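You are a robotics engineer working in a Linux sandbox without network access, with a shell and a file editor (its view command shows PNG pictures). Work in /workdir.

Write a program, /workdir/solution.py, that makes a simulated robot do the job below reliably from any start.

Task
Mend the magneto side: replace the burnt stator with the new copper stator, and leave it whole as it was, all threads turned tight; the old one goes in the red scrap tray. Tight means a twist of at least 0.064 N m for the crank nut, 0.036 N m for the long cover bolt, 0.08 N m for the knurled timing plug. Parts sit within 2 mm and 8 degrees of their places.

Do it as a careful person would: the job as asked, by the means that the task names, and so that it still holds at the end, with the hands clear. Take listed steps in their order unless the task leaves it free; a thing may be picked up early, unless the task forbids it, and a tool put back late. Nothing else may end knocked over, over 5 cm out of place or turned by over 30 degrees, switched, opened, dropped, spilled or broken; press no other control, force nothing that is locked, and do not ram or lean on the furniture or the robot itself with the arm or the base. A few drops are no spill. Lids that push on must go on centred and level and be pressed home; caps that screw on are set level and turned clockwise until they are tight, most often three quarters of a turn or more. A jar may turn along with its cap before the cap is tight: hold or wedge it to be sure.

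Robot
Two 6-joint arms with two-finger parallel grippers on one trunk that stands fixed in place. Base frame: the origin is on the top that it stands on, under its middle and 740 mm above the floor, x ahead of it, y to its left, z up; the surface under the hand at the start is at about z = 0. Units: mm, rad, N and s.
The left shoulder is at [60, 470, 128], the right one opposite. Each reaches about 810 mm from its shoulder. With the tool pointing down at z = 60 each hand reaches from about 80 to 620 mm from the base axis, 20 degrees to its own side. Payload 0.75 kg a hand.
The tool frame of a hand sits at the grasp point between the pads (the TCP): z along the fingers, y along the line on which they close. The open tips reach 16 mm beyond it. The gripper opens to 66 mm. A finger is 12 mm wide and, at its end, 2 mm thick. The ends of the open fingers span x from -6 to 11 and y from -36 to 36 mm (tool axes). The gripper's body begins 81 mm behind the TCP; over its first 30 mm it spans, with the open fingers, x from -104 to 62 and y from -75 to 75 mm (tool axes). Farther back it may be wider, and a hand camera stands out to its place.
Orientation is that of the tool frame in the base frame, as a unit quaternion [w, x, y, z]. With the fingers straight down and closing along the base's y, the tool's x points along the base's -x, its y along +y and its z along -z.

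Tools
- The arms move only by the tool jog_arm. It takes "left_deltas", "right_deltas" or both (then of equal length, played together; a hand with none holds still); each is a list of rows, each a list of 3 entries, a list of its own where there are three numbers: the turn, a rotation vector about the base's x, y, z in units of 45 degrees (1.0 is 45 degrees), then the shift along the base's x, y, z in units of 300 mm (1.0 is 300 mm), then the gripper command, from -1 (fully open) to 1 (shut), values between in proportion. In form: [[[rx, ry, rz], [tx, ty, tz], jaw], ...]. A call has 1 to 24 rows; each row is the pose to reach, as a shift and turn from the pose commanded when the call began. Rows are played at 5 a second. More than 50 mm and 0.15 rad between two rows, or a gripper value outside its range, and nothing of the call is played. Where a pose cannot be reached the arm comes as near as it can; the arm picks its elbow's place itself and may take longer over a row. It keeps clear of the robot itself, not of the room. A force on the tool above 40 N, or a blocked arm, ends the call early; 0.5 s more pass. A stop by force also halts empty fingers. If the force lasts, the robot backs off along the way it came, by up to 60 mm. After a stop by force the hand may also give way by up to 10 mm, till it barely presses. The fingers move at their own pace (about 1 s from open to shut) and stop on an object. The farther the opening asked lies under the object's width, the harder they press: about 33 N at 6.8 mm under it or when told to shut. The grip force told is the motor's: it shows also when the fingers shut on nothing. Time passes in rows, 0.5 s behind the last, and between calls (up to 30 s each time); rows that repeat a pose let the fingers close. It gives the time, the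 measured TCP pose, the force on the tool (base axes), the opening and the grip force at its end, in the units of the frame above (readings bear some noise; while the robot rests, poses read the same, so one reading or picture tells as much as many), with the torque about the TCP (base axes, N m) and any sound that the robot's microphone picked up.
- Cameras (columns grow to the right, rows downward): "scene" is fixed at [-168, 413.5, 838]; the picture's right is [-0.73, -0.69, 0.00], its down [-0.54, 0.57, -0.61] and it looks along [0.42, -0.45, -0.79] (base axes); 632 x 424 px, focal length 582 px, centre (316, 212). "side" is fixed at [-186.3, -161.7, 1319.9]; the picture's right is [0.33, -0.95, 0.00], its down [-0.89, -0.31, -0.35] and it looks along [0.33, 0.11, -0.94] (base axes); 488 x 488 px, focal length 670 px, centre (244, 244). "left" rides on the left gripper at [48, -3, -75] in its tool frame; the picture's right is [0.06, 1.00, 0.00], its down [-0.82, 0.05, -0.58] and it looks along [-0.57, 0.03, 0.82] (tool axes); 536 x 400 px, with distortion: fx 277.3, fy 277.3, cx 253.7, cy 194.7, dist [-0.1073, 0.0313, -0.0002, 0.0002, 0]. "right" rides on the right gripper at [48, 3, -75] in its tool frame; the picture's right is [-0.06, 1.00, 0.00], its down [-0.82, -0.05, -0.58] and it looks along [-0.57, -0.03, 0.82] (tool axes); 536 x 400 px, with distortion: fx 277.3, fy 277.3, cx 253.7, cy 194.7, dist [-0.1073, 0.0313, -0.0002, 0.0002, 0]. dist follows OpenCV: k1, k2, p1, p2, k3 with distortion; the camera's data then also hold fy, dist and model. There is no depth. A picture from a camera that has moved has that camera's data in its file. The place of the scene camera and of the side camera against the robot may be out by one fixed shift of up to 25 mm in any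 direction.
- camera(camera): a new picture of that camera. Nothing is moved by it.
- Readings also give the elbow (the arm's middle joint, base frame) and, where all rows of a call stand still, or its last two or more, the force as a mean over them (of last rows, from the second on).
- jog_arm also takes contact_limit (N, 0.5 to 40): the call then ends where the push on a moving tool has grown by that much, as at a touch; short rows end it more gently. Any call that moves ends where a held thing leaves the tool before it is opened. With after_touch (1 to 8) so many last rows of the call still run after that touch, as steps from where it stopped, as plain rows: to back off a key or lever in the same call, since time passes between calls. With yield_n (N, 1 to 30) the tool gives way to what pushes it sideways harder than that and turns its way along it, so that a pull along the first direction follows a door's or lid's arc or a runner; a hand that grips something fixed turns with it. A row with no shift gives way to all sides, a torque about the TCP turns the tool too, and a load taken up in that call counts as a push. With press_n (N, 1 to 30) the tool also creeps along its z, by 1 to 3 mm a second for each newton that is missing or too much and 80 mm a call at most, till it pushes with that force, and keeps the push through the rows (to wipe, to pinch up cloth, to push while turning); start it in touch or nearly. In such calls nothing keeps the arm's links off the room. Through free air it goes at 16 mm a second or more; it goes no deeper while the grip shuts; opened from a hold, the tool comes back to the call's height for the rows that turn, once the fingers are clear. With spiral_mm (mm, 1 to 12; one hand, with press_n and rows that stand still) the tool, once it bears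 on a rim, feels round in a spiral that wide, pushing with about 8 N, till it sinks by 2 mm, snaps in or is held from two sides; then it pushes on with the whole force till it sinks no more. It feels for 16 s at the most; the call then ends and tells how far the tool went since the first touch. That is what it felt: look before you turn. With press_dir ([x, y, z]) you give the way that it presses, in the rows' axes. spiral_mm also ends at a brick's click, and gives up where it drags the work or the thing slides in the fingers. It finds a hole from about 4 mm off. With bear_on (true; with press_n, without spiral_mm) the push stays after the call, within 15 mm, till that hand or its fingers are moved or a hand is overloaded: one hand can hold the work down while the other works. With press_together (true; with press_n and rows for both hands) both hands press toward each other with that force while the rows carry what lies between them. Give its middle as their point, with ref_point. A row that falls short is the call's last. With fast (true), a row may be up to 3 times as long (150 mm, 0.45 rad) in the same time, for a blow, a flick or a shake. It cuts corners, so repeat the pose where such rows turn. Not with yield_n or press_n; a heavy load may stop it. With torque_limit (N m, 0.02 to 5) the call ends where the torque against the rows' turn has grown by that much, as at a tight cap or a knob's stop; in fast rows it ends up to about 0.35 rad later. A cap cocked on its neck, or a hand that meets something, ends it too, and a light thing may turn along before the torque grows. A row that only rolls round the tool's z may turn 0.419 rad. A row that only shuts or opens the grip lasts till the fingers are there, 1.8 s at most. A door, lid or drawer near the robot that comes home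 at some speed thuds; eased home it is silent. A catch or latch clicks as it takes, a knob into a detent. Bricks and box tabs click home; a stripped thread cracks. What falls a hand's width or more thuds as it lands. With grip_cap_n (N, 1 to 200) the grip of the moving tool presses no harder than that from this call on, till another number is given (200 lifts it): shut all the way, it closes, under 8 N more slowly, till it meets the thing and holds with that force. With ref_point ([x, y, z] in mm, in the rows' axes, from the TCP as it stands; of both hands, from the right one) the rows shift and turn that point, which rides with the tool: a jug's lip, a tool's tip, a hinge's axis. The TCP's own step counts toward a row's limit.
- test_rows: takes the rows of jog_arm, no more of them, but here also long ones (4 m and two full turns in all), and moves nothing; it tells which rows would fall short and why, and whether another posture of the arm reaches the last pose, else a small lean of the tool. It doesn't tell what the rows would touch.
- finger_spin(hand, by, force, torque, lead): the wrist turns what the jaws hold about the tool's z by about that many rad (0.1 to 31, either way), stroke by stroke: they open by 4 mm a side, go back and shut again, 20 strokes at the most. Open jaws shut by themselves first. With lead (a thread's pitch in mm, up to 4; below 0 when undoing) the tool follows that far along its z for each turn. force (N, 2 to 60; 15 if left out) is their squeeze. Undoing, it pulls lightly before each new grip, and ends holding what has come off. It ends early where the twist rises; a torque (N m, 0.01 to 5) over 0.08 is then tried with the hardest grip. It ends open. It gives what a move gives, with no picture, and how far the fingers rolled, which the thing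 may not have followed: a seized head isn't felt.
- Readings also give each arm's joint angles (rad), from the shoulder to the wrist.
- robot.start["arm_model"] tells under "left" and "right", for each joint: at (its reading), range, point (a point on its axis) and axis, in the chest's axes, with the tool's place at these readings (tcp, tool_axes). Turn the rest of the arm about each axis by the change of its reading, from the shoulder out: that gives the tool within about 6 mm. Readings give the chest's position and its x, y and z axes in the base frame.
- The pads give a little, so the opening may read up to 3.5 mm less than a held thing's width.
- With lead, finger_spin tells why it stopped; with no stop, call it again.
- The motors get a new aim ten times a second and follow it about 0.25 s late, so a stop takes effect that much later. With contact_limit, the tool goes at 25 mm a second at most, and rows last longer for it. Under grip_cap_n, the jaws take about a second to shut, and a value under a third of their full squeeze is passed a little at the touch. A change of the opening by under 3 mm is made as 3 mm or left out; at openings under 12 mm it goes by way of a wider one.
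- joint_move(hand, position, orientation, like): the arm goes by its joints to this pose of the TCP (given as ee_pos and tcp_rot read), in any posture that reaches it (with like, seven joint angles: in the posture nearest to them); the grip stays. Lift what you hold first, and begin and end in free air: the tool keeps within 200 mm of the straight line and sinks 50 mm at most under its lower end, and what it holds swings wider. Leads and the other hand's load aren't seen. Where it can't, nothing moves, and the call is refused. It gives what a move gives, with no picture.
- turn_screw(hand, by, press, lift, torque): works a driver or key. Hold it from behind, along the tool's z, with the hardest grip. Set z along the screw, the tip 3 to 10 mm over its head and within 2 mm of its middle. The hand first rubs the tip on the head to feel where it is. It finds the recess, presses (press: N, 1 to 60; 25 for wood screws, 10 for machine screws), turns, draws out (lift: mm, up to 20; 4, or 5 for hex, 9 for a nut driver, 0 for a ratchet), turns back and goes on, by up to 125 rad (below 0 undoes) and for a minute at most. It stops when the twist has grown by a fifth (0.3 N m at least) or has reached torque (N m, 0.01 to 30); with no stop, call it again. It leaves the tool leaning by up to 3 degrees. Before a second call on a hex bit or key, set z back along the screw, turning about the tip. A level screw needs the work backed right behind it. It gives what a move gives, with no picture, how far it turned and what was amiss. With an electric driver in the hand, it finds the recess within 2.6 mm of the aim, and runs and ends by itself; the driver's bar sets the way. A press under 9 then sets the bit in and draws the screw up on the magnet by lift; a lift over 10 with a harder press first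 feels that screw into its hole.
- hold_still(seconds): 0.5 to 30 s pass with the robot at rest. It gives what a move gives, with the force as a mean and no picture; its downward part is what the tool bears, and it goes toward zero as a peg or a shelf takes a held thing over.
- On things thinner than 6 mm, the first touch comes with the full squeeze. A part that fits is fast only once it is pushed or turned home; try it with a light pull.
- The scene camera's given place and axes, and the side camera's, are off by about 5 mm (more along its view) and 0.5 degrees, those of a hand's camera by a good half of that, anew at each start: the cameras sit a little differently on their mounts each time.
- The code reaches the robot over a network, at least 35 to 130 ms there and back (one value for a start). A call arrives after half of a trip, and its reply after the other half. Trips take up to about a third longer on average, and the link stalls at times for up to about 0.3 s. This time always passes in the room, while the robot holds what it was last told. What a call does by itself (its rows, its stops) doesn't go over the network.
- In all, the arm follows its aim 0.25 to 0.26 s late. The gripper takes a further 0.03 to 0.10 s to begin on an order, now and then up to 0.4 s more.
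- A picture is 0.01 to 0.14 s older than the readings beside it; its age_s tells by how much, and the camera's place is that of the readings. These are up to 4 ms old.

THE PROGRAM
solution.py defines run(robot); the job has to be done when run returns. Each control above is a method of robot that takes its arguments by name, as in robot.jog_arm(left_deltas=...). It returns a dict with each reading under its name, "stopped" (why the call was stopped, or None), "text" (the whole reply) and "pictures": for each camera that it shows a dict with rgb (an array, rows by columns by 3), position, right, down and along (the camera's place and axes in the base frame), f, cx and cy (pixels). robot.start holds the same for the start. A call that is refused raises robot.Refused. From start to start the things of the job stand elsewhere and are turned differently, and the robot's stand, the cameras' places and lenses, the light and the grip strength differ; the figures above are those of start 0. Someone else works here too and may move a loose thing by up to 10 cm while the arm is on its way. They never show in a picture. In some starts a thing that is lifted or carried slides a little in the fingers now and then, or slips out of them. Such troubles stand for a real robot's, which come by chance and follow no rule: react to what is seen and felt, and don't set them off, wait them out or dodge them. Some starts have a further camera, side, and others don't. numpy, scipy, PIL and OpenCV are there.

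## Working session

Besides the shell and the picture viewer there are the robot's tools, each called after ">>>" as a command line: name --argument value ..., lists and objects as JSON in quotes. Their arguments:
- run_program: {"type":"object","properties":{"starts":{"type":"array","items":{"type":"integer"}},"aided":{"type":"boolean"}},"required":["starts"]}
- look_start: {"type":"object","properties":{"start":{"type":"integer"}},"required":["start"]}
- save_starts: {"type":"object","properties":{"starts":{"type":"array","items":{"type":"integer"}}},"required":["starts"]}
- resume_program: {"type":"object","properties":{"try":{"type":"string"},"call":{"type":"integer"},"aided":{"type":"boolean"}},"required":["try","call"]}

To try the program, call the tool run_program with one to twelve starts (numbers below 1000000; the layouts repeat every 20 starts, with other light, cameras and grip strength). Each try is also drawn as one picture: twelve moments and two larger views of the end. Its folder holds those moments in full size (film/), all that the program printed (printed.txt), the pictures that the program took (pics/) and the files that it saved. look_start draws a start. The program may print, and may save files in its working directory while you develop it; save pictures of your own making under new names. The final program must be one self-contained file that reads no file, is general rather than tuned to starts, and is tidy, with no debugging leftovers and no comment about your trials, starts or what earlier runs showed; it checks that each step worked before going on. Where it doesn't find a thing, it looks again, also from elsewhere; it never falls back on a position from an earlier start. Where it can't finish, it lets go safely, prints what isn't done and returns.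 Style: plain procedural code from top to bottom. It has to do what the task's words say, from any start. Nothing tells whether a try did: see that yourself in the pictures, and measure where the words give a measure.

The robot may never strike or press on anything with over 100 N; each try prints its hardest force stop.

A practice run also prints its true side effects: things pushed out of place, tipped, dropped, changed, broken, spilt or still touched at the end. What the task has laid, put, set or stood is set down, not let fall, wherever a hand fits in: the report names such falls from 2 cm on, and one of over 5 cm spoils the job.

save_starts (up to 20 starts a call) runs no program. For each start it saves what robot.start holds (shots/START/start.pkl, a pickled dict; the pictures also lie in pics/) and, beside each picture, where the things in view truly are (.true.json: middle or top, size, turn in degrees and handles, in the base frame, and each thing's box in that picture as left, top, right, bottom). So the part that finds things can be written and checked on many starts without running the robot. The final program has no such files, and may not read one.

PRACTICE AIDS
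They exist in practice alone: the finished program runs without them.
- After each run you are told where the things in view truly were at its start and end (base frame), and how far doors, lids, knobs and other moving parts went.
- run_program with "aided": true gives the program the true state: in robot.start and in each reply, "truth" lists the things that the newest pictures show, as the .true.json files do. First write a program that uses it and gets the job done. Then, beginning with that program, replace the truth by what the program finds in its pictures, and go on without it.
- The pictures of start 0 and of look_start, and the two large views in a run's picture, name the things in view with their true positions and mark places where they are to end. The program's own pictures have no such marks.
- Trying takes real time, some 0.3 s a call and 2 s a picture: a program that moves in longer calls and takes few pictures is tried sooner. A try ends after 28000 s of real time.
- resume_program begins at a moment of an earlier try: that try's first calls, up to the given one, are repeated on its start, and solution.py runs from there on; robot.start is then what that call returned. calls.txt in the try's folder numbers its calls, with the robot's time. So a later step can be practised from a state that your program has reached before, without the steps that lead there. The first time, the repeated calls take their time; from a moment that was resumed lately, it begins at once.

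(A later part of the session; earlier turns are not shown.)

```bash
cd /workdir && cat src/30_vision.py src/45_bench.py
```

```text
# ---------------------------------------------------------------- pictures

# Edges are sought in three channels: brightness, red against green, yellow against blue.
CHANNELS = np.array([[0.35, 0.5, 0.15], [1.6, -1.6, 0], [0.5, 0.5, -1]], np.float32)
ANY, BRIGHT, DARK = (0, 0, 0), (1, 0, 0), (-1, 0, 0)
BENCH, METAL, COPPER, RED, GREEN, YELLOW, EDGES = range(7)
ROBOT_GREY, GAMMA_OFFSET = np.array([1.04, 1, 0.92], np.float32), 14


def camera_place(picture):
    axes = np.array([picture['right'], picture['down'], picture['along']]).T
    return nearest_rotation(axes), np.array(picture['position'], float)


def balanced(picture, camera):
    """A picture without its camera's colour cast, which shows in its darkest fifth: the grey of the robot itself."""
    raw = np.array(picture['rgb'], np.float32)
    if camera not in world.gains:
        dark = raw[raw.sum(2) <= np.percentile(raw.sum(2), 20)].mean(0) + GAMMA_OFFSET
        world.gains[camera] = ROBOT_GREY * dark[1] / dark
    rgb = np.maximum((raw + GAMMA_OFFSET) * world.gains[camera] - GAMMA_OFFSET, 0)
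    # A channel that has run into its limit is taken to be no weaker than the others.
    return np.where(raw > 252, rgb.max(2, keepdims=True), rgb)


def make_shot(picture, camera, R, t, learn):
    """A picture with its place, its edge channels and, for each material, how well each pixel fits it."""
    rgb = balanced(picture, camera)
    level = np.log(cv2.GaussianBlur(rgb, (0, 0), 1.0) + 8)
    red, blue = level[..., 0] - level[..., 1], level[..., 2] - level[..., 1]
    greenish = (red + blue < -0.16) & (red < 0.05) & (blue < -0.03) & (level[..., 1] > 4.0)
    tints = world.tints.setdefault(camera, [(-0.1, -0.17)])
    if learn and greenish.sum() > 8000:
        tints += [(np.median(red[greenish]), np.median(blue[greenish]))] * 2
    bench_red, bench_blue = np.median(tints, 0)
    red, blue = red - bench_red, blue - bench_blue
    materials = np.dstack([
        ramp(blue, 0.10, 0.05) * ramp(blue, -0.16, -0.10) * ramp(red, 0.36, 0.26) * ramp(red, -0.25, -0.15),
        ramp(red + blue, 0.06, 0.15) * ramp(blue, -0.08, -0.02) * ramp(red, 0.45, 0.35),
        ramp(red, 0.3, 0.5) * ramp(blue, -0.1, -0.3),
        ramp(red, 0.5, 0.8) * ramp(blue, -0.5, -0.35),
        ramp(red, -0.15, -0.35),
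        ramp(red, 0.1, 0.2) * ramp(blue, -0.25, -0.5)]).astype(np.float32)
    return Record(R=R, t=t, focal=np.array([picture['f'], picture.get('fy', picture['f'])]),
                  centre=np.array([picture['cx'], picture['cy']]), dist=picture.get('dist', np.zeros(5)),
                  channels=cv2.GaussianBlur(rgb / 255, (0, 0), 0.7) @ CHANNELS.T, materials=materials,
                  tint=np.dstack([red, blue]).astype(np.float32), clear=np.ones(rgb.shape[:2], np.float32))


def without(shot, *outlines):
    """A picture in which the hulls of these sets of points are not looked at."""
    clear = shot.clear.copy()
    for points in outlines:
        cv2.fillConvexPoly(clear, cv2.convexHull(np.int32(project(shot, points))), 0)
    return Record(**{**vars(shot), 'clear': clear})


def fixed_shot(picture, camera):
    R, t = camera_place(picture)
    return make_shot(picture, camera, world.axes.T @ R, (t - world.origin) @ world.axes, True)


def shoot(arm, learn=False):
    """A picture from a hand."""
    picture = call('camera', camera=arm.name)['pictures'][arm.name]
    shot = make_shot(picture, arm.name, *lens_pose(arm, arm.q, arm.calibration), learn)
    shot.arm, shot.q, shot.width = arm, arm.q, arm.width
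    mask_fingers(shot, *pose(arm), 7 if len(arm.views) > 5 else 21)
    return shot


def mask_fingers(shot, p, R, margin):
    height, width = shot.clear.shape
    for way in (-1, 1):
        inner, outer, along_inner, along_outer = finger_edges(way, shot.width)
        corners = np.array([inner + 60 * along_inner, inner, outer, outer + 38 * along_outer])
        root, *middle, knuckle = project(shot, corners @ R.T + p)
        border = width / 2 + way * width
        outline = [[root[0], height], root, *middle, knuckle, [border, knuckle[1] + way * 18], [border, height]]
        cv2.fillPoly(shot.clear, [np.round(outline).astype(np.int32)], 0)
    shot.clear = cv2.erode(shot.clear, np.ones((margin, margin), np.uint8))


def finger_edges(way, width):
    """A fingertip's far inner and near outer corner and the ways of their edges, in the tool frame."""
    return (np.array([-1.76, way * width / 2, 16]), np.array([8.16, way * (width / 2 + 1.86), 16]),
            np.array([-0.352, way * 0.097, -1]), np.array([0.201, way * 0.435, -1]))


def project(shot, points):
    """The pixels of points; those behind or far beside the camera land outside the picture."""
    seen = (points - shot.t) @ shot.R
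    xy = seen[..., :2] / np.maximum(seen[..., 2:], 1)
    xy /= np.maximum(1, np.linalg.norm(xy, axis=-1, keepdims=True) / 2)
    k1, k2, p1, p2 = shot.dist[:4]
    r2 = (xy ** 2).sum(-1, keepdims=True)
    xy = xy * (1 + k1 * r2 + k2 * r2 ** 2) + 2 * xy[..., :1] * xy[..., 1:] * [p1, p2] + (r2 + 2 * xy ** 2) * [p2, p1]
    return xy * shot.focal + shot.centre


def sample(image, pixels, blend=cv2.INTER_LINEAR):
    """An image's values at these pixels; zero outside it."""
    flat = pixels.reshape(-1, 2).astype(np.float32)
    rows = np.pad(flat, ((0, -len(flat) % 256), (0, 0))).reshape(-1, 256, 2)
    values = cv2.remap(image, rows, None, blend).reshape((-1,) + image.shape[2:])
    return values[:len(flat)].reshape(pixels.shape[:-1] + image.shape[2:])


def level_grid(middle, half, step, z):
    """Points of a level square round a middle, indexed by x and then y."""
    offsets = np.arange(-half, half + 1) * step
    x, y = np.meshgrid(middle[0] + offsets, middle[1] + offsets, indexing='ij')
    return np.dstack([x, y, np.full(x.shape, float(z))])


def edge_field(shot, pixels):
    """The direction of the edge at each of a grid of pixels, as a complex number of twice its angle."""
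    image = sample(shot.channels, pixels)
    slope = cv2.Sobel(image, -1, 0, 1, scale=0.25) + 1j * cv2.Sobel(image, -1, 1, 0, scale=0.25)
    field = (slope ** 2).sum(2) / ((np.abs(slope) ** 2).sum(2) + 0.02 ** 2)
    return field * cv2.erode(sample(shot.clear, pixels), np.ones((3, 3)))


def search(shot, patches, near, radius, step, yaws, count=1):
    """The likeliest places and yaws, with their scores, of a thing given as (rows, material, weight) patches."""
    half = int(np.ceil(radius / step))
    size, pad = 2 * half + 1, int(max(span(rows.T).max() for rows, _, _ in patches) / step) + 1
    scores, full = np.zeros((len(yaws), size, size), np.float32), 0
    for rows, material, weight in patches:
        pixels = project(shot, level_grid(near, half + pad, step, near[2] + rows[0, 2]))
        if material == EDGES:
            layers = edge_field(shot, pixels) * np.exp(-2j * np.pi * np.arange(12) / 12)[:, None, None]
        else:
            layers = [cv2.GaussianBlur(sample((shot.materials[..., material] - 0.4) * shot.clear, pixels), (0, 0), 0.7)]
        layers = [np.float32(layer.real * weight / len(rows)) for layer in layers]
        full += weight if material == EDGES else max(0.6 * weight, -0.4 * weight)
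        for total, yaw in zip(scores, yaws):
            cells = np.rint((rows[:, :3] @ spin(yaw).T)[:, :2] / step).astype(int) + pad
            ways = np.rint((rows[:, -1] + yaw) / np.pi * len(layers)).astype(int) % len(layers)
            for (i, j), way in zip(cells, ways):
                total += layers[way][i:i + size, j:j + size]
    best, guesses = scores.max(0) / full, []
    for _ in range(count):
        i, j = np.unravel_index(best.argmax(), best.shape)
        guesses.append(Record(score=best[i, j], R=spin(yaws[scores[:, i, j].argmax()]),
                              t=near + np.array([i - half, j - half, 0]) * step))
        cv2.circle(best, (int(j), int(i)), int(12 / step), -1, -1)
    return guesses


def edge_patches(outline, R=np.eye(3)):
    """An outline, turned so and seen from above, as patches of points and edge directions: one for each height."""
    points, _, tangents, _ = (rows @ R.T for rows in outline(250 * UP @ R))
    rows = np.c_[points, heading(tangents.T) + np.pi / 2][np.abs(tangents[:, 2]) < 0.8]
    levels = np.round(rows[:, 2] / 4)
    return [(rows[levels == level], EDGES, np.mean(levels == level)) for level in np.unique(levels)]


def find_edges(shot, points, normals, tangents, contrast, within):
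    """For each model point the strongest fitting edge near it: its pixel, its normal, whether seen and found."""
    pixels = project(shot, points)
    along = project(shot, points + 0.1 * tangents) - pixels
    along /= np.linalg.norm(along, axis=1)[:, None] + 1e-12
    across = along[:, ::-1] * [1, -1]
    across *= np.sign(((project(shot, points + 0.1 * normals) - pixels) * across).sum(1))[:, None]
    offsets = np.arange(-within - 1, within + 1.01, 0.5)
    strips = (pixels[:, None, None] + offsets[:, None, None] * across[:, None, None]
              + np.array([-1.2, 0, 1.2])[:, None] * along[:, None, None])
    profile = sample(shot.channels, strips, cv2.INTER_CUBIC).mean(2)
    fall, offsets = profile[:, :-2] - profile[:, 2:], offsets[1:-1]
    signed = np.maximum(0, np.einsum('nsc,nc->ns', fall, contrast))
    strength = np.where(np.any(contrast, axis=1)[:, None], signed, np.linalg.norm(fall, axis=2))
    peaks = (strength[:, 1:-1] > strength[:, :-2]) & (strength[:, 1:-1] >= strength[:, 2:])
    merit = peaks * strength[:, 1:-1] / (1 + (offsets[1:-1] / within) ** 2)
    k, each = merit.argmax(1) + 1, np.arange(len(points))
    before, peak, after = strength[each, k - 1], strength[each, k], strength[each, k + 1]
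    shift = offsets[k] + np.clip(0.25 * (before - after) / np.minimum(before - 2 * peak + after, -1e-9), -0.5, 0.5)
    edges = pixels + shift[:, None] * across
    inside = np.all((pixels > within + 2) & (pixels < np.array(shot.clear.shape[::-1]) - within - 3), axis=1)
    seen = inside & (sample(shot.clear, pixels) > 0.9)
    strong = (merit.max(1) > 0) & (peak > np.clip(0.03 * profile[..., 0].mean(1), 0.004, 0.01))
    return edges, across, seen, seen & strong & (sample(shot.clear, edges) > 0.5)


def fit(shot, outline, R0, t0, spread, ranges=(6, 4, 3, 2, 2)):
    """Move a thing from its guessed pose, within the given spread, until its outline lies on the edges."""
    R, t, stiffness = R0, t0, 1 / np.array(spread) ** 2
    for within in ranges:
        points, normals, tangents, contrast = outline((shot.t - t) @ R)
        edges, across, seen, found = find_edges(shot, points @ R.T + t, normals @ R.T, tangents @ R.T, contrast, within)
        for _ in range(3):
            levers = points @ R.T
            pixels = project(shot, levers + t)
            miss = ((pixels - edges) * across).sum(1)
            slope = np.array([((project(shot, levers + t + 0.01 * axis) - pixels) * across).sum(1) / 0.01
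                              for axis in np.eye(3)]).T
            J = np.hstack([slope, np.cross(levers, slope)])
            weight = found / (1 + (miss / (within / 3.5)) ** 2) / (within / 3) ** 2
            information = J.T @ (J * weight[:, None])
            strayed = np.r_[t - t0, turn_vector(R @ R0.T)]
            step = -np.linalg.solve(information + np.diag(stiffness), J.T @ (weight * miss) + stiffness * strayed)
            R, t = turn(step[3:]) @ R, t + step[:3]
    count = int((found & (np.abs(miss) < 1)).sum())
    return Record(R=R, t=t, information=information, count=count, share=count / max(seen.sum(), 1),
                  whole=count / len(points))


# ---------------------------------------------------------------- shapes of the things

# An outline gives the edges of a thing that can be seen from an eye, both in the thing's own frame.

def circle(radius, z, count, middle=(0, 0)):
    return np.array([polar(radius, degrees, z) for degrees in np.arange(count) * 360 / count]) + [*middle[:2], 0]


def rim(radius, z, count, contrast=ANY, middle=(0, 0)):
    """Rows of point, outward normal, tangent and contrast for a level circle."""
    normals = circle(1, 0, count)
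    return np.hstack([circle(radius, z, count, middle), normals, np.cross(UP, normals), np.tile(contrast, (count, 1))])


def side(a, b, count, contrast=ANY, normal=None):
    """The same for a straight edge, which has the thing on its left unless a normal is given."""
    a, b = np.array(a, float), np.array(b, float)
    tangent = (b - a) / np.linalg.norm(b - a)
    normal = np.cross(tangent, UP) if normal is None else normal
    return np.array([[*(a + (b - a) * (i + 0.5) / count), *normal, *tangent, *contrast] for i in range(count)])


def square(half, z):
    """The same for the middle parts of the sides of a level square."""
    return np.vstack([side(R @ [half, -0.7 * half, z], R @ [half, 0.7 * half, z], 8)
                      for R in (spin(degrees * DEG) for degrees in range(0, 360, 90))])


def facing(rows, eye):
    """For each row, how much its side is turned toward the eye: the sine of that angle."""
    sight = eye - rows[:, :3]
    return (sight * rows[:, 3:6]).sum(1) / np.linalg.norm(sight, axis=1)


def far_side(rows, eye):
    return rows[facing(rows, eye) < 0.05]


def near_side(rows, eye, slack=0.05):
    return rows[facing(rows, eye) > slack]


def visible(edges, eye, posts=()):
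    """Split rows into their four parts, without those that upright posts (x, y, radius, low, high) hide."""
    rows = np.vstack(edges)
    for x, y, radius, low, high in posts:
        sight, off = eye - rows[:, :3], rows[:, :2] - [x, y]
        first, last = (np.clip((z - rows[:, 2]) / sight[:, 2], 0, 1) for z in (low, high))
        share = np.clip(-(off * sight[:, :2]).sum(1) / (sight[:, :2] ** 2).sum(1), first, last)
        rows = rows[(rows[:, 2] > high - 2) | (span((off + share[:, None] * sight[:, :2]).T) > radius)]
    return np.hsplit(rows, 4)


CASE = np.array([(-91.73, 55.82), (-93.71, -60.08), (-73.65, -149.88), (-19.83, -177.96), (61.73, -171.92),
                 (95.77, -60.16), (91.58, 61.77), (34.38, 99.97), (-30.09, 99.57)])
SWITCH, SPROCKET, COIL = (-45, -125), (25, -132), (58, 0)
DOWELS = [(-70.21, 40.44), (64.0, 49.68)]
CASE_POSTS = [(*SPROCKET, 28, 62, 72), (*SPROCKET, 14, 62, 84), (*SWITCH, 11, 52, 71)]
OPEN_POSTS = [(0, 0, 51, 56, 82), (0, 0, 15, 82, 110), (*COIL, 12, 50, 78)]
BOLTS = [polar(80, degrees) for degrees in (92, 212, 332)]
LUGS = [polar(26.11, degrees) for degrees in (60, 180, 300)]
CASE_RIM = np.vstack([side([*a, 0], [*b, 0], 4) for a, b in zip(CASE, np.roll(CASE, -1, 0))])
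ENGINE_PATCHES = [(CASE_RIM[:, :3] - 10 * CASE_RIM[:, 3:6] + 50 * UP, METAL, 2),
                  (CASE_RIM[:, :3] + 14 * CASE_RIM[:, 3:6] + 35 * UP, METAL, -2),
                  (circle(4, 72, 4, SWITCH), GREEN, 1), (circle(10, 85, 8, SPROCKET), YELLOW, 1)]


def beyond_case(points):
    """How far points lie outside the case's outline; below zero within it."""
    return (points @ CASE_RIM[:, 3:6].T - (CASE_RIM[:, :3] * CASE_RIM[:, 3:6]).sum(1)).max(-1)


def case_edges(eye):
    """The case shows its upper rim on the far side and its lower rim on the near side."""
    edges = [far_side(rim(9.61, 72.77, 16, (0, -1, 0), SWITCH), eye),
             far_side(rim(12.18, 86, 20, (0, 0, 1), SPROCKET), eye), rim(6.96, 86.9, 14, (0.3, 0, -1), SPROCKET)]
    edges += [rim(3.75, 53.9, 10, DARK, hole) for hole in ((-75.22, -85.03), (69.85, -98.28), (49.77, -160.24))]
    for a, b in zip(CASE, np.roll(CASE, -1, 0)):
        length = np.linalg.norm(b - a)
        along = (b - a) / length
        outward = np.array([along[1], -along[0]])
        toward = (eye[:2] - a) @ outward
        if not -8 < toward < 25:
            z, out = (21.9, 1.49 * outward) if toward > 0 else (48.7, 0)
            edges.append(side([*(a + 7 * along + out), z], [*(b - 7 * along + out), z], int(length / 5), (0.3, 1, 0)))
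    return edges


def closed_engine_outline(eye):
    edges = case_edges(eye) + [far_side(rim(68.96, 113.4, 60), eye), rim(14.68, 138.96, 24)]
    posts = [(0, 0, 70, 52, 110), (0, 0, 22, 117, 128), (0, 0, 16, 128, 139)]
    posts += [(*at, 10, 52, 75) for at in DOWELS] + [(*bolt[:2], 9, 52, 124) for bolt in BOLTS]
    return visible(edges + [rim(5.19, 124, 12, ANY, bolt) for bolt in BOLTS], eye, CASE_POSTS + posts)


def open_engine_outline(eye):
    edges = case_edges(eye) + [rim(71.26, 60.35, 60, (0, -1, 0)), rim(66.85, 60.35, 60, (0, 1, 0))]
    edges += [rim(3.25, 59.73, 10, DARK, bolt) for bolt in BOLTS] + [rim(3.32, 70.19, 10, DARK, at) for at in DOWELS]
    return visible(edges, eye, CASE_POSTS + OPEN_POSTS)


def cover_outline(eye):
    return visible([far_side(rim(68.96, 53.4, 60), eye), rim(14.68, 78.96, 24)], eye)


def loose_heads_outline(eye):
    return visible([rim(5.19, 73, 12, ANY, bolt) for bolt in BOLTS], eye)


def flywheel_outline(eye):
    edges = [rim(49.76, 24.72, 60, (0, 0, 1)), rim(24.02, 27.54, 30, (-0.3, 0, -1))]
    edges += [rim(2.37, 27.96, 6, BRIGHT, polar(20.06, degrees)) for degrees in range(0, 360, 60)]
    for way in (-1, 1):
        edges += [rim(3.66, 24.72, 12, (-0.5, 0, -1), (way * 33.12, 0)),
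                  side([way * 2.13, -31, 24.72], [way * 2.13, -46, 24.72], 12, (0.3, 0, -1), (way, 0, 0))]
    return visible(edges, eye, [(0, 0, 15, 28, 38), (0, 0, 6, 38, 54)])


def lugs_outline(eye):
    return visible([rim(4.68, 12.1, 16, ANY, lug) for lug in LUGS], eye)


def stator_outline(eye):
    edges = [rim(16.45, 11.12, 24), rim(21.89, 11.12, 30)] + [rim(4.68, 12.1, 10, ANY, lug) for lug in LUGS]
    for degrees in range(30, 360, 60):
        R = spin(degrees * DEG)
        for way, radius in ((1, 39.28), (-1, 35.99)):
            edges += [side(R @ [radius, -way * 9, 12.74], R @ [radius, way * 9, 12.74], 7, BRIGHT),
                      side(R @ [25, way * 7.42, 7.83], R @ [34, way * 7.42, 7.83], 4, ANY, R @ [0, way, 0])]
    return visible(edges, eye)


def nut_outline(eye):
    """The nut is known from all sides, since it tumbles if it falls."""
    corners, flange, above = circle(9.94, 11.1, 6), rim(10.65, 0.8, 30), eye[2] / np.linalg.norm(eye)
    hexagon = np.vstack([side(a, b, 5) for a, b in zip(corners, np.roll(corners, -1, 0))])
    edges = [hexagon if above > 0.1 else near_side(hexagon, eye, -0.4 * above),
             flange if above < -0.1 else near_side(flange, eye)]
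    if abs(above) > 0.3:
        edges.append(rim(5.32, 11.1 * (above > 0), 20, DARK))
    if abs(above) < 0.7:
        edges += [near_side(side(at, at - 8 * UP, 5, ANY, at * FLAT / 10), eye, -0.3) for at in corners]
    return visible(edges, eye)


def washer_outline(eye):
    metal, hole = (0.1, 1, -0.6), (-0.1, -1, 0.6)
    edges = [far_side(rim(12.4, 2.4, 36, metal), eye), near_side(rim(12.4, 0.3, 36, metal), eye),
             far_side(rim(5.4, 0.3, 20, hole), eye), near_side(rim(5.4, 2.4, 20, hole), eye)]
    return visible(edges, eye)


def finger_outline(width):
    edges = []
    for way in (-1, 1):
        inner, outer, along_inner, along_outer = finger_edges(way, width)
        edges += [side(outer + 2 * along_outer, outer + 18 * along_outer, 10, DARK, UP),
                  side(inner + [1, 0, 0], inner + [9, 0, 0], 6, DARK, (0, -way, 0)),
                  side(inner + 2 * along_inner, inner + 25 * along_inner, 10, DARK, (0, -way, 0))]
    return lambda eye: visible(edges, eye)


# ---------------------------------------------------------------- the bench, and ways across it

CELL, CELLS = 5, 150
GRID = level_grid(np.zeros(2), CELLS, CELL, 0)
CRANK = np.zeros(3)
FIXED_POSTS = CASE_POSTS + OPEN_POSTS[1:] + [(*at, 6, 50, 70) for at in DOWELS]
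WORK_AREA = (GRID[..., 0] < 410) & (np.abs(GRID[..., 1] + 40) < 620)
FROM_ENGINE = np.float32(np.maximum(beyond_case(GRID), 0))


def distance_from(mask):
    return cv2.distanceTransform((~mask).astype(np.uint8), cv2.DIST_L2, 5) * CELL


def around(middle):
    """The distance of each cell of the map from a place."""
    return span((GRID - middle).T).T


def off_way(point, end):
    """How far a point lies beside the straight way from the crank to an end. Either may be the whole map."""
    share = np.clip((point * end * FLAT).sum(-1) / ((end * end * FLAT).sum(-1) + 1), 0, 1)
    return span((point - share[..., None] * end).T).T


def on_map(values, points):
    return sample(values, points[..., 1::-1] / CELL + CELLS)


def map_bench(views):
    """Map how far each place lies from any thing (room) and from tall things (headroom)."""
    tint = sum(view.tint * view.weight[..., None] for view in views)
    weight = sum(view.weight for view in views) + 1e-9
    red, blue = cv2.GaussianBlur(tint / weight[..., None], (0, 0), 1).transpose(2, 0, 1)
    grey = (blue + 0.25 * red > 0.06) & (red < 0.45) | (weight < 1e-3)
    bases = np.any([around(shoulder(arm)) < 110 for arm in world.arms], 0)
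    ahead = (GRID - pole()) @ world.axes[0] > 40
    large = distance_from(~(grey & ahead & (FROM_ENGINE > 20))) > 45
    tall = (distance_from(large) < 46) | bases | (around(pole()) < POLE_RADIUS) | ~WORK_AREA
    world.stains, world.headroom = cv2.GaussianBlur(red, (0, 0), 4), distance_from(tall)
    world.room = distance_from(grey | (red - 0.5 * blue > 0.24) | (FROM_ENGINE < 10) | tall)


def crowding(p, R, part):
    """How much the hand is hemmed in at this pose by things other than the part: 0 when it is well clear."""
    points = np.vstack([finger_corners(p, R, part.opening), body_corners(p + 30 * R[:, 2], R)])
    z = points[:, 2]
    posts = [(*other.t[:2], radius, 0, other.t[2] + top) for other in other_parts(part)
             if other.placed or other.mounted for radius, top in other.tiers]
    gaps = [np.maximum(span((points - [x, y, 0]).T) - radius, z - top) for x, y, radius, _, top in posts + FIXED_POSTS]
    gaps += [np.maximum(beyond_case(points), z - 45), np.maximum(np.abs(span(points.T) - 70) - 3, z - 60)]
    unknown = np.maximum(on_map(world.room, points), z - 55)
    return (ramp(np.min(gaps + [unknown], 0), 6, -6).sum() / 2 + 3 * ramp(np.array(gaps), 1, -3).sum()
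            + 4 * ramp(on_map(world.headroom, points).min(), 30, 0))


def plan_spots(arm, parts, ways):
    """Places for these parts in turn: near the engine, with room for the hand and away from where others pass."""
    margin = np.minimum(world.headroom - 105, 480 - around(shoulder(arm)))
    long_way = 0.03 * around(CRANK) + 10 * ramp(off_way(world.tray, GRID), 150, 80)
    drawbacks = 20 * np.maximum(world.stains, 0) + 5 * ramp(world.room, 110, 40)
    plan = Record(arm=arm, spots=[], merit=-0.05 * reach(arm, CRANK))
    for part in parts:
        fits = np.minimum(margin, world.room - max(part.radius + 10, 40))
        merit = -drawbacks - long_way * part.care
        for other, spot in plan.spots:
            apart = max(other.radius + part.radius + 25, other.radius + 50, part.radius + 50)
            fits = np.minimum(fits, around(spot) - apart)
            merit -= 0.15 * other.top * ramp(off_way(spot, GRID), other.radius + 60, other.radius)
            merit -= 8 * (abs(other.top - part.top) > 50) * ramp(around(spot), apart + 70, apart)
        for end in ways + [spot for _, spot in plan.spots]:
            merit -= 0.15 * part.top * ramp(off_way(GRID, end), part.radius + 60, part.radius)
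        merit += np.minimum(fits, 15) + 2 * np.minimum(fits, 0)
        best = np.unravel_index(merit.argmax(), merit.shape)
        plan.spots.append((part, GRID[best]))
        plan.merit += merit[best] if fits[best] > -12 else -np.inf
    return plan


def choose_spots(parts, ways):
    """Settle which arm works at the crank and where it puts the parts that are to go back."""
    arms = [arm for arm in world.arms if reach(arm, CRANK) < 505 or arm is nearest_arm(CRANK)]
    plans = [plan_spots(arm, order, ways) for arm in arms for order in permutations(parts)]
    plan = max(plans, key=lambda plan: plan.merit)
    if plan.merit == -np.inf:
        raise Stuck('there is no room on the bench for the parts')
    world.arm = plan.arm
    for part, spot in plan.spots:
        part.spot = spot
    note('spots', plan.arm.name, plan.merit, *[f'{part.name} {spot[:2]}' for part, spot in plan.spots])


def detour(arm, start, end):
    """The places to pass between two places so as to keep away from tall things: none or one."""
    def cost(*places):
        legs = [(on_map(world.headroom, np.linspace(a, b, 20)), span(b - a)) for a, b in zip(places, places[1:])]
        return sum(length * np.mean(1 + (np.maximum(125 - gaps, 0) / 15) ** 2) for gaps, length in legs)

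    limit = max(reach(arm, start), reach(arm, end))
    vias = level_grid((start + end) / 2, 4, 40, end[2]).reshape(-1, 3)
    ways = [[]] + [[via] for via in vias if 200 < reach(arm, via) < limit]
    return min(ways, key=lambda way: cost(start, *way, end) + 60 * len(way))


def hang(part, R):
    """How far a part that is so turned reaches below its origin."""
    return part.radius * span(R[:, 2]) + part.top * max(-R[2, 2], 0)


def clear_height(part, R):
    """The height at which a tool that is so turned carries the part over all low things."""
    axes = R @ part.grip.R.T
    return 118 + max(part.overhang + hang(part, axes) + axes[2] @ part.grip.p, 16)


def travel(arm, p, R):
    """Rise above all low things, cross over to a pose and come down to it. Ends where something is in the way."""
    for other in world.arms:
        if other is not arm:
            park(other)
    here, axes = pose(arm)
    legs = [(p, R, 35)]
    if span(p - here) > 12:
        z = max(clear_height(arm.held, axes), clear_height(arm.held, R)) if arm.held else 180
        start, above = (at * FLAT + max(z, at[2]) * UP for at in (here, p))
        rolled = readings_for(arm, p, R)[5]
        legs = ([(start, leaning(arm, start, axes), 25)] * int(here[2] < z - 3)
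                + [(via, leaning(arm, via, upright(arm, via, rolled)), 35) for via in detour(arm, start, above)]
                + [(above, leaning(arm, above, R), 35)] * int(above[2] > p[2] + 10) + legs)
    for leg in legs:
        if glide(arm, *leg)['stopped']:
            break


def park(arm):
    if not arm.parked:
        p = shoulder(arm) + polar(240, 0, 320) @ world.axes
        here, axes = pose(arm)
        if here[2] < 170:
            glide(arm, here * FLAT + 180 * UP, leaning(arm, here * FLAT + 180 * UP, axes), 25)
        for via in detour(arm, pose(arm)[0], p) + [p]:
            glide(arm, via, leaning(arm, via, upright(arm, via)), 45)
        arm.parked = True


def look_at(arm, target, distance, angle, retreat):
    """A picture of a place from above. For want of room the hand gives way to the retreat, then to the engine."""
    for aim in (*np.linspace(target, retreat, 9), *np.linspace(retreat, CRANK, 12)):
        for more in (0, 0.6, -0.6, 1.2, -1.2, 1.8, -1.8):
            p, R = view_pose(arm, aim, distance, np.clip(angle + more, -ROLL_END, ROLL_END))
            fits = on_map(world.headroom, body_corners(p, R)).min() > 10 and clears_pole(p, R)
            if fits and reach(arm, p) > 190 and stretch(arm, p, R) < 590:
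                travel(arm, p, R)
                return shoot(arm)
    return shoot(arm)
```

```bash
cd /workdir && cat src/20_arm.py src/90_dev.py; cat dev/switch.py
```

```text
# ---------------------------------------------------------------- arm model

JOINTS = [0, 1, 3, 4, 5, 6]
ROLL_END = 2.7
POLE_RADIUS = 24
# Calibration: joint offsets, camera shift, camera turn, give under gravity, shift of the arm.
OFFSETS, LENS_SHIFT, LENS_TURN, GIVE, SHIFT = (slice(a, b) for a, b in ((0, 6), (6, 9), (9, 12), (12, 15), (15, 18)))
CALIBRATION_SPREAD = np.array([.02, .015, .015, .05, .05, .05] + [3] * 3 + [.005] * 3 + [.015] * 3 + [30, 30, 3])


def make_arm(start, name):
    """All that is kept about one arm, beginning with its nominal model in the base frame."""
    model, picture = start['arm_model'][name], start['pictures'][name]
    chest, middle = nearest_rotation(np.array(start['chest axes']).T), np.array(start['chest position'])
    axes = np.array(model['axis'])[JOINTS] @ chest.T
    tool = from_quaternion(start[name + '_tcp_rot'])
    lens_R, lens_t = camera_place(picture)
    return Record(name=name, side=1 if name == 'left' else -1, zero=np.array(model['at'])[JOINTS],
                  points=np.array(model['point'])[JOINTS] @ chest.T + middle,
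                  axes=axes / np.linalg.norm(axes, axis=1)[:, None],
                  tcp=chest @ model['tcp'] + middle, tool=chest @ nearest_rotation(np.array(model['tool_axes']).T),
                  lens_R=tool.T @ lens_R, lens_t=(lens_t - start[name + '_ee_pos']) @ tool,
                  calibration=np.zeros(18), expected=np.zeros(18), spread=CALIBRATION_SPREAD.copy(), views=[],
                  jaw=-1.0, load=0.0, held=None, parked=False)


def forward(arm, q):
    """The nominal TCP, tool axes and Jacobian in the base frame."""
    R, t, axes, points = np.eye(3), np.zeros(3), [], []
    for axis, point, angle in zip(arm.axes, arm.points, q - arm.zero):
        axes.append(R @ axis)
        points.append(R @ point + t)
        R = R @ turn(axis * angle)
        t = points[-1] - R @ point
    p, axes = R @ arm.tcp + t, np.array(axes)
    return p, R @ arm.tool, np.vstack([np.cross(axes, p - np.array(points)).T, axes.T])


def weight_levers(arm, q):
    """How strongly the hand's weight turns each joint; about 1 at the shoulder of a stretched arm."""
    _, R, J = forward(arm, q)
    return (J[2] + np.cross(J[3:].T, -130 * R[:, 2])[:, 2]) / 500


def joint_errors(arm, q, calibration):
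    at_shoulder, at_elbow, at_wrist = calibration[GIVE]
    return calibration[OFFSETS] + weight_levers(arm, q) * [0, at_shoulder, at_elbow, at_wrist, at_wrist, 0]


def pose(arm, q=None, calibration=None):
    """Where the tool truly is at these readings."""
    q = arm.q if q is None else q
    calibration = arm.calibration if calibration is None else calibration
    p, R, _ = forward(arm, q + joint_errors(arm, q, calibration))
    return (p - world.origin) @ world.axes - calibration[SHIFT], world.axes.T @ R


def lens_pose(arm, q, calibration):
    p, R = pose(arm, q, calibration)
    return R @ turn(calibration[LENS_TURN]) @ arm.lens_R, p + R @ (arm.lens_t + calibration[LENS_SHIFT])


def readings_for(arm, p, R, near=None):
    """The joint readings at which the tool truly has this pose."""
    p, R = world.axes @ (p + arm.calibration[SHIFT]) + world.origin, world.axes @ R
    q = (arm.q if near is None else near) + arm.calibration[OFFSETS]
    scale = np.array([1 / 300] * 3 + [1] * 3)
    for _ in range(60):
        at, axes, J = forward(arm, q)
        miss, J = np.r_[p - at, turn_vector(R @ axes.T)] * scale, J * scale[:, None]
        if np.abs(miss).max() < 1e-6:
            break
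        step = np.linalg.solve(J.T @ J + 1e-6 * np.eye(6), J.T @ miss)
        q = q + step * min(1, 0.3 / np.abs(step).max())
    else:
        raise Stuck(f'the {arm.name} arm cannot reach a place that it needs')
    q = q - joint_errors(arm, q - arm.calibration[OFFSETS], arm.calibration)
    return np.r_[q[:5], wrap(q[5])]


def shoulder(arm):
    return ((arm.points[0] - world.origin) @ world.axes - arm.calibration[SHIFT]) * FLAT


def pole():
    """The foot of the trunk's pole."""
    shifts = [arm.calibration[SHIFT] for arm in world.arms if arm.views] or [np.zeros(3)]
    return (-world.origin @ world.axes - np.mean(shifts, 0)) * FLAT


def reach(arm, p):
    return span(p - shoulder(arm))


def nearest_arm(p):
    return min(world.arms, key=lambda arm: reach(arm, p))


def upright(arm, p, angle=0.0):
    """Tool axes that point straight down at p with the last joint at about this angle."""
    return spin(heading(p - shoulder(arm)) + arm.side * (angle - arm.calibration[5])) @ DOWN


def stretch(arm, p, R):
    """The distance from the shoulder to the wrist, which is about 604 mm with the elbow straight."""
    return np.linalg.norm(p - 196 * R[:, 2] - shoulder(arm) - 128 * UP)


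def body_corners(p, R):
    """The outermost points of the gripper's rails, camera and rear box."""
    rows = ((-104, 22), (-70, 22), (-32, 76), (32, 76), (64, 20))
    return np.array([[x, y, -110] for x, half in rows for y in (-half, 0, half)]) @ R.T + p


def finger_corners(p, R, opening):
    """Points on the outer edges of the fingers, which widen toward their roots."""
    return np.array([[x, way * (opening / 2 + 2 + 0.435 * up), 16 - up] for way in (-1, 1)
                     for up in (0, 10, 25, 42, 60, 80) for x in (-2 - 0.35 * up, 8 + 0.2 * up)]) @ R.T + p


def clears_pole(p, R):
    return span((body_corners(p, R) - pole()).T).min() > POLE_RADIUS + 14


# ---------------------------------------------------------------- arm control

def call(control, **arguments):
    """Use a control of the robot and take in the readings that it gives."""
    reply = getattr(world.robot, control)(**arguments)
    if 'left_ee_pos' in reply:
        take_readings(reply)
    world.snapped |= 'snap' in reply['text']
    return reply


def take_readings(reply):
    """The joint angles read coarsely, so the finer tool pose is used to refine them."""
    trust = np.array([12.0] * 3 + [1000.0] * 3)
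    for arm in world.arms:
        q = np.array(reply[arm.name + '_joint angles'])[JOINTS]
        p, R, J = forward(arm, q)
        read = from_quaternion(reply[arm.name + '_tcp_rot'])
        miss, J = np.r_[reply[arm.name + '_ee_pos'] - p, turn_vector(read @ R.T)] * trust, J * trust[:, None]
        arm.q = q + np.linalg.solve(J.T @ J + 2500 ** 2 * np.eye(6), J.T @ miss)
        arm.width = reply[arm.name + '_grip_width']


def play(arm, q):
    """How far a command must lead each joint to move it down and up, and how far the joint sags."""
    levers = weight_levers(arm, q)
    out = -levers[1]
    sag = np.array([0, 15 * out, 8, 0, 0, 0]) / 1000 - levers * arm.load / 300 * [0, 1, 1, 1, 1, 0]
    return np.array([2, 18 * out, 8, 0, 1, 0]) / 1000, np.array([2, 11 * out, 7, 0, 1, 0]) / 1000, sag


def swing(arm, q):
    """Go to these readings by the joints. This also makes the commanded pose known again."""
    aim = q - play(arm, q)[2]
    p, R, _ = forward(arm, aim)
    call('joint_move', hand=arm.name, position=p.tolist(), orientation=quaternion(R).tolist(),
         like=np.insert(aim, 2, 0).tolist())
    arm.aim, arm.parked = aim, False


def jog(arm, steps, end, **options):
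    """Play (turn, shift) steps that end at the joint command `end`. After a stop, relax in place."""
    rows = [[(w / (np.pi / 4)).tolist(), (shift / 300).tolist(), arm.jaw] for w, shift in steps]
    reply = call('jog_arm', **{arm.name + '_deltas': rows}, **options)
    arm.aim, arm.parked = end, False
    if 'out of reach' in reply['text']:
        reply = {**reply, 'stopped': 'out of reach'}
    if reply['stopped']:
        arm.aim = arm.q
        try:
            swing(arm, arm.q)
        except world.robot.Refused:
            pass
    if arm.held and arm.width < arm.held.widths[0] - 1.5:
        raise Lost(f'the {arm.held.name} left the fingers')
    return reply


def send(arm, aims, **options):
    """Command the joints through these aims, in rows of an allowed length."""
    path, last = [], arm.aim
    for aim in aims:
        (p0, R0, _), (p1, R1, _) = forward(arm, last), forward(arm, aim)
        count = int(max(np.linalg.norm(p1 - p0) / 46, np.linalg.norm(turn_vector(R1 @ R0.T)) / 0.14)) + 1
        path += [last + (aim - last) * (i + 1) / count for i in range(count)]
        last = aim
    for first in range(0, len(path), 20):
        p0, R0, _ = forward(arm, arm.aim)
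        part = path[first:first + 20]
        steps = [(turn_vector(R @ R0.T), p - p0) for p, R, _ in (forward(arm, aim) for aim in part)]
        reply = jog(arm, steps, part[-1], **options)
        if reply['stopped']:
            break
    return reply


def glide(arm, p, R, step=35.0):
    """Move straight to a pose, but round the pole. The commands lead each joint by its friction."""
    p0, R0 = pose(arm)
    tilt, rolled = np.cross(R0[:, 2], R[:, 2]), readings_for(arm, p, R)[5] - arm.q[5]
    tilt /= np.sinc(np.arccos(min(R0[:, 2] @ R[:, 2], 1)) / np.pi)
    count = int(max(np.linalg.norm(p - p0), 300 * np.linalg.norm(tilt), 300 * abs(rolled)) / step) + 1
    at = q = arm.q
    lead, aims = arm.aim - at + play(arm, at)[2], []
    for share in np.arange(1, count + 1) / count:
        point = p0 + (p - p0) * share
        for swerve in range(0, 60, 10):
            q = readings_for(arm, point + polar(swerve, heading(point - pole()) / DEG), turn(tilt * share) @ R0, q)
            q[5] = arm.q[5] + rolled * share
            if share == 1 or span(p - p0) < 50 or clears_pole(*pose(arm, q)):
                break
        down, up, sag = play(arm, q)
        moves = np.abs(q - at) > 0.001
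        lead = np.where(moves, np.where(q > at, up, -down), lead / 2)
        at = np.where(moves, q, at)
        aims.append(at + lead - sag)
    return send(arm, aims + [aims[-1], at + lead / 2 - sag])


def settle(arm, p, R, within=0.7, height_within=1.0):
    """Close in on a pose, as far as may be by the free-running wrist. False if it is worth another go.

    What counts is the place of the TCP or, if a part is held, of the middle of its underside.
    """
    more, last, bias, to_tip = np.zeros(6), np.zeros(6), np.zeros(6), np.eye(6)
    if arm.held:
        to_tip[:3, 3:] = np.cross(np.eye(3), -world.axes @ R @ arm.held.grip.R.T @ arm.held.grip.p).T
    for _ in range(12):
        q, (p0, R0) = arm.q, pose(arm)
        miss = to_tip @ np.r_[world.axes @ (p - p0), world.axes @ turn_vector(R @ R0.T)]
        if span(miss) < within and abs(miss[2]) < height_within and np.linalg.norm(miss[3:]) < 0.75 * DEG:
            return True
        wanted, J = readings_for(arm, p, R) - q, to_tip @ forward(arm, q)[2]
        moves = (np.arange(6) == 0) & (np.abs(wanted) > 0.0015)
        weights = np.array([1, 1, 0, 70, 70, 70])
        rest = miss - J @ (wanted * moves)
        trim = np.linalg.lstsq(J[:, 3:] * weights[:, None], rest * weights, rcond=None)[0]
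        rest = rest - J[:, 3:] @ trim
        if abs(rest[2]) > 0.9 * height_within or np.linalg.norm(rest[3:]) > 0.5 * DEG:
            moves[1:3], trim = np.abs(wanted[1:3]) > 0.001, wanted[3:]
        down, up, sag = play(arm, q)
        more = np.where(moves & (wanted * last > 0), more + 0.002 * (np.abs(wanted) > 0.6 * np.abs(last)), 0)
        last = wanted * moves
        friction = np.maximum(np.where(wanted > 0, up, down) - [.0005, .003, .003, 0, 0, 0], 0)
        lead = np.sign(last) * (friction + more * [0.5, 1, 1, 0, 0, 0])
        goal = q + 0.6 * last + np.r_[0, 0, 0, trim]
        if send(arm, [goal - sag + bias + lead] * 2 + [goal - sag + bias + 0.4 * lead] * 2)['stopped']:
            return True
        bias[3:] = np.clip(bias[3:] + 0.25 * np.clip(goal - arm.q, -0.008, 0.008)[3:], -0.006, 0.006)
    return span(miss) < 1.5 * within


def go(arm, p, R, **tolerances):
    """Move to a pose and close in on it. False if something is in the way."""
    for _ in range(2):
        if glide(arm, p, R)['stopped'] or settle(arm, p, R, **tolerances):
            break
    return np.linalg.norm(p - pose(arm)[0]) < 5


def rise(arm, by):
    p, R = pose(arm)
    return glide(arm, p + by * UP, R, 20)


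def lower(arm, p, R, depth):
    """Step down until something bears the tool, at most this far below p. Gives the height above p."""
    rates = np.linalg.solve(forward(arm, arm.q)[2], np.r_[UP, 0, 0, 0])
    step = np.clip(0.01 / np.abs(rates[1:3]).max(), 2, 4)
    for z in np.arange(pose(arm)[0][2] - step, p[2] - depth - step, -step):
        reply = glide(arm, p * FLAT + z * UP, R)
        if reply['stopped'] or pose(arm)[0][2] > z + step * (0.5 if reply[arm.name + '_force'][2] > 12 else 1):
            break
    return pose(arm)[0][2] - p[2]


def press(arm, q, newtons):
    """Lean on the joints from these readings, so that the tool pushes down with about this force."""
    aim = q - play(arm, q)[2] - forward(arm, q)[2][2] * newtons / 150e3
    return send(arm, [arm.aim + (aim - arm.aim) * share for share in (0.3, 0.6, 1, 1, 1)])


def roll(arm, angle, pace=0.4, **options):
    """Turn only the last joint, to this angle."""
    change = angle - arm.aim[5]
    count = int(abs(change) / pace) + 1
    axis, start = forward(arm, arm.aim)[2][3:, 5], arm.aim
    for first in range(0, count, 24):
        rows = range(1, min(24, count - first) + 1)
        steps = [(axis * change * row / count, np.zeros(3)) for row in rows]
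        reply = jog(arm, steps, np.r_[start[:5], start[5] + change * (first + rows[-1]) / count], **options)
        if reply['stopped']:
            break
    return reply


def jaws(arm, width, **options):
    """Open the fingers to this width; 0 shuts them."""
    arm.jaw = float(np.clip(1 - width / 33, -1, 1))
    return jog(arm, [(np.zeros(3), np.zeros(3))], arm.aim, **options)



# ==== development only
import pickle, sys, os, traceback, zlib
np.set_printoptions(precision=2, suppress=True, linewidth=200)
DEV = Record(calls=0, truth=None, clock=0, out=None, last=None)
def note(*a):
    print('[%d %.0f]' % (DEV.calls, DEV.clock), *[round(float(x), 2) if isinstance(x, (float, np.floating)) else x for x in a], file=DEV.out, flush=True)
def dev_load(folder):
    out = []
    with open(folder + '/rec.pkl', 'rb') as f:
        while True:
            try: out.append(pickle.load(f))
            except EOFError: return out
class DevEnd(BaseException): pass
class DevRobot:
    def __init__(self, robot, resume=None):
        self.robot = robot; self.old = dev_load('/workdir/runs/' + resume[0])[:resume[1] + 1] if resume else []
        self.Refused = robot.Refused if robot else type('Refused', (Exception,), {})
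        self.f = open('rec.pkl', 'wb') if robot else None
        self.start = self.old[0][2] if resume else robot.start
        DEV.calls = 0; DEV.truth = self.start.get('truth'); DEV.crank = ([np.array(t['centre']) * FLAT for t in DEV.truth or [] if 'plug' in t['name']] + [None])[0]
        if robot: pickle.dump(('start', {}, self.start), self.f)
    def __getattr__(self, name):
        def f(**k):
            DEV.calls += 1
            if DEV.calls < len(self.old):
                n, k, r = self.old[DEV.calls]
                if n != name: raise RuntimeError('replay differs at %d: %s for %s' % (DEV.calls, name, n))
            elif self.robot is None: raise DevEnd()
            else:
                try: r = getattr(self.robot, name)(**k)
                except self.Refused as e: r = {'refused': str(e)}
            if self.f: pickle.dump((name, k, r), self.f); self.f.flush()
            if 'refused' in r: note('REFUSED', name, r['refused']); raise self.Refused(r['refused'])
            DEV.truth = r.get('truth', DEV.truth); DEV.clock = r.get('clock', DEV.clock); DEV.last = r
            if r.get('stopped') and 'torque' not in r['stopped']: note('STOP', r['stopped'][:110])
            for l in r['text'].split('\n'):
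                if 'heard' in l or 'out of reach' in l or 'leant' in l: note(l[:150])
            return r
        return f
def true(name):
    if DEV.crank is None: return ''
    return ' '.join('T%s y%d t%d' % (np.round(np.array(t['centre']) - DEV.crank).astype(int).tolist(), wrap(t['yaw'] + 90, 360), t['tilt']) for t in DEV.truth or [] if name.split()[-1] in t['name'] and name.split()[0] in t['name'] and 'centre' in t and not (name == 'cover' and 'bolt' in t['name']))
real_run = run
def run(robot):
    DEV.out = open('log.txt', 'w')
    try: real_run(DevRobot(robot, RESUME))
    except Exception: traceback.print_exc(file=DEV.out); print('CRASH', traceback.format_exc()[-300:])
"""usage: switch.py RUN CALL 'statements': replay RUN with its own program up to CALL, then go on with the present source"""
import sys,glob
run,n,todo=sys.argv[1],int(sys.argv[2]),sys.argv[3]
old=open(f'/workdir/runs/{run}/solution.py').read(); old=old[:old.rindex('RESUME = ')]
new=''.join(open(f).read() for f in sorted(glob.glob('/workdir/src/[1-6]*.py'))).replace('world = Record()\n','').replace('def run(robot):','def new_run(robot):')
open('/workdir/solution.py','w').write(old+f'''
RESUME = ({run!r}, {n})
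NEW = {new!r}
class Switch(BaseException): pass
old_call = call
def call(control, **k):
    r = old_call(control, **k)
    if DEV.calls == {n}: raise Switch()
    return r
def run(robot):
    DEV.out = open('log.txt', 'w')
    try:
        try: real_run(DevRobot(robot, RESUME))
        except Switch: pass
        exec(NEW, globals())
        for name, part in vars(make_parts()).items():
            mine = getattr(world.parts, name)
            for key, value in vars(part).items():
                if key not in ('R', 't', 'mounted', 'placed', 'fallen', 'grip', 'failed'): setattr(mine, key, value)
        note('SWITCH')
        exec({todo!r}, globals())
        note('DONE')
    except SystemExit: pass
    except Exception as e: note('CRASH', repr(e), [(f.name, f.lineno) for f in traceback.extract_tb(e.__traceback__)]); print('CRASH', repr(e))
''')
```

```bash
cd /workdir && ls runs | tail -22; cat /tmp/w/ms.py; ls runs/085_start2057; ls runs/085_start2057/pics | tail -60 | tr '\n' ' '; cat runs/085_start2057/printed.txt
```

```text
084_start562
084_start563
084_start565
084_start567
084_start568
084_start571
084_start573
085_start2050
085_start2051
085_start2052
085_start2053
085_start2054
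085_start2055
085_start2056
085_start2057
085_start2058
085_start2059
086_start2053
087_start2053
088_start573
089_start573
090_start573
import sys,glob,cv2,numpy as np
# ms.py out run cols width n...
out,run,cols,w=sys.argv[1],sys.argv[2],int(sys.argv[3]),int(sys.argv[4]); ims=[]
for n in sys.argv[5:]:
    f=[f for f in glob.glob(f'/workdir/runs/{run}/pics/{int(n):03d}_*.png')][0]
    im=cv2.imread(f); im=cv2.resize(im,(w,w*400//536),interpolation=cv2.INTER_AREA); cv2.putText(im,n,(3,14),0,0.5,(0,255,255),1); ims.append(im)
while len(ims)%cols: ims.append(ims[0]*0)
cv2.imwrite(out,np.vstack([np.hstack(ims[i:i+cols]) for i in range(0,len(ims),cols)]))
calls.txt
film
film.png
pics
printed.txt
solution.py
450_right.json 450_right.png 453_right.json 453_right.png 460_right.json 460_right.png 462_right.json 462_right.png 466_right.json 466_right.png 471_right.json 471_right.png 473_right.json 473_right.png 476_right.json 476_right.png 480_right.json 480_right.png 482_right.json 482_right.png 486_right.json 486_right.png 489_right.json 489_right.png 491_right.json 491_right.png 494_right.json 494_right.png 496_right.json 496_right.png 498_right.json 498_right.png 500_right.json 500_right.png 504_right.json 504_right.png 530_right.json 530_right.png 532_right.json 532_right.png 535_right.json 535_right.png 538_right.json 538_right.png 541_right.json 541_right.png 544_right.json 544_right.png 547_right.json 547_right.png 550_right.json 550_right.png 552_right.json 552_right.png 557_right.json 557_right.png 560_right.json 560_right.png 562_right.json 562_right.png Trying again, because the washer left the fingers.
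Stopped because the washer was not found. Not done: take off the washer; take off the flywheel; put the burnt stator in the scrap tray; fit the copper stator; refit the flywheel; refit the washer; refit and tighten the crank nut; refit the cover; tighten the cover bolts; tighten the timing plug
```

```bash
cd /workdir && ls runs/085_start2057/pics | grep png | tr '\n' ' ' | tail -c 1200; python /tmp/w/ms.py /tmp/w/a.png 085_start2057 3 536 426 435 441 448 450 453
```

```text
000_left.png 000_right.png 000_scene.png 000_side.png 007_left.png 010_left.png 012_left.png 015_left.png 017_left.png 019_left.png 022_left.png 026_right.png 028_right.png 030_right.png 033_right.png 035_right.png 037_right.png 040_right.png 044_left.png 046_left.png 048_left.png 051_left.png 053_left.png 055_left.png 058_left.png 060_left.png 062_right.png 065_right.png 067_right.png 069_right.png 072_right.png 074_right.png 076_right.png 079_right.png 086_left.png 158_right.png 222_right.png 285_right.png 312_right.png 315_right.png 318_right.png 322_right.png 325_right.png 328_right.png 333_right.png 402_right.png 421_right.png 423_right.png 426_right.png 428_right.png 432_right.png 435_right.png 438_right.png 441_right.png 444_right.png 448_right.png 450_right.png 453_right.png 460_right.png 462_right.png 466_right.png 471_right.png 473_right.png 476_right.png 480_right.png 482_right.png 486_right.png 489_right.png 491_right.png 494_right.png 496_right.png 498_right.png 500_right.png 504_right.png 530_right.png 532_right.png 535_right.png 538_right.png 541_right.png 544_right.png 547_right.png 550_right.png 552_right.png 557_right.png 560_right.png 562_right.png 
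```

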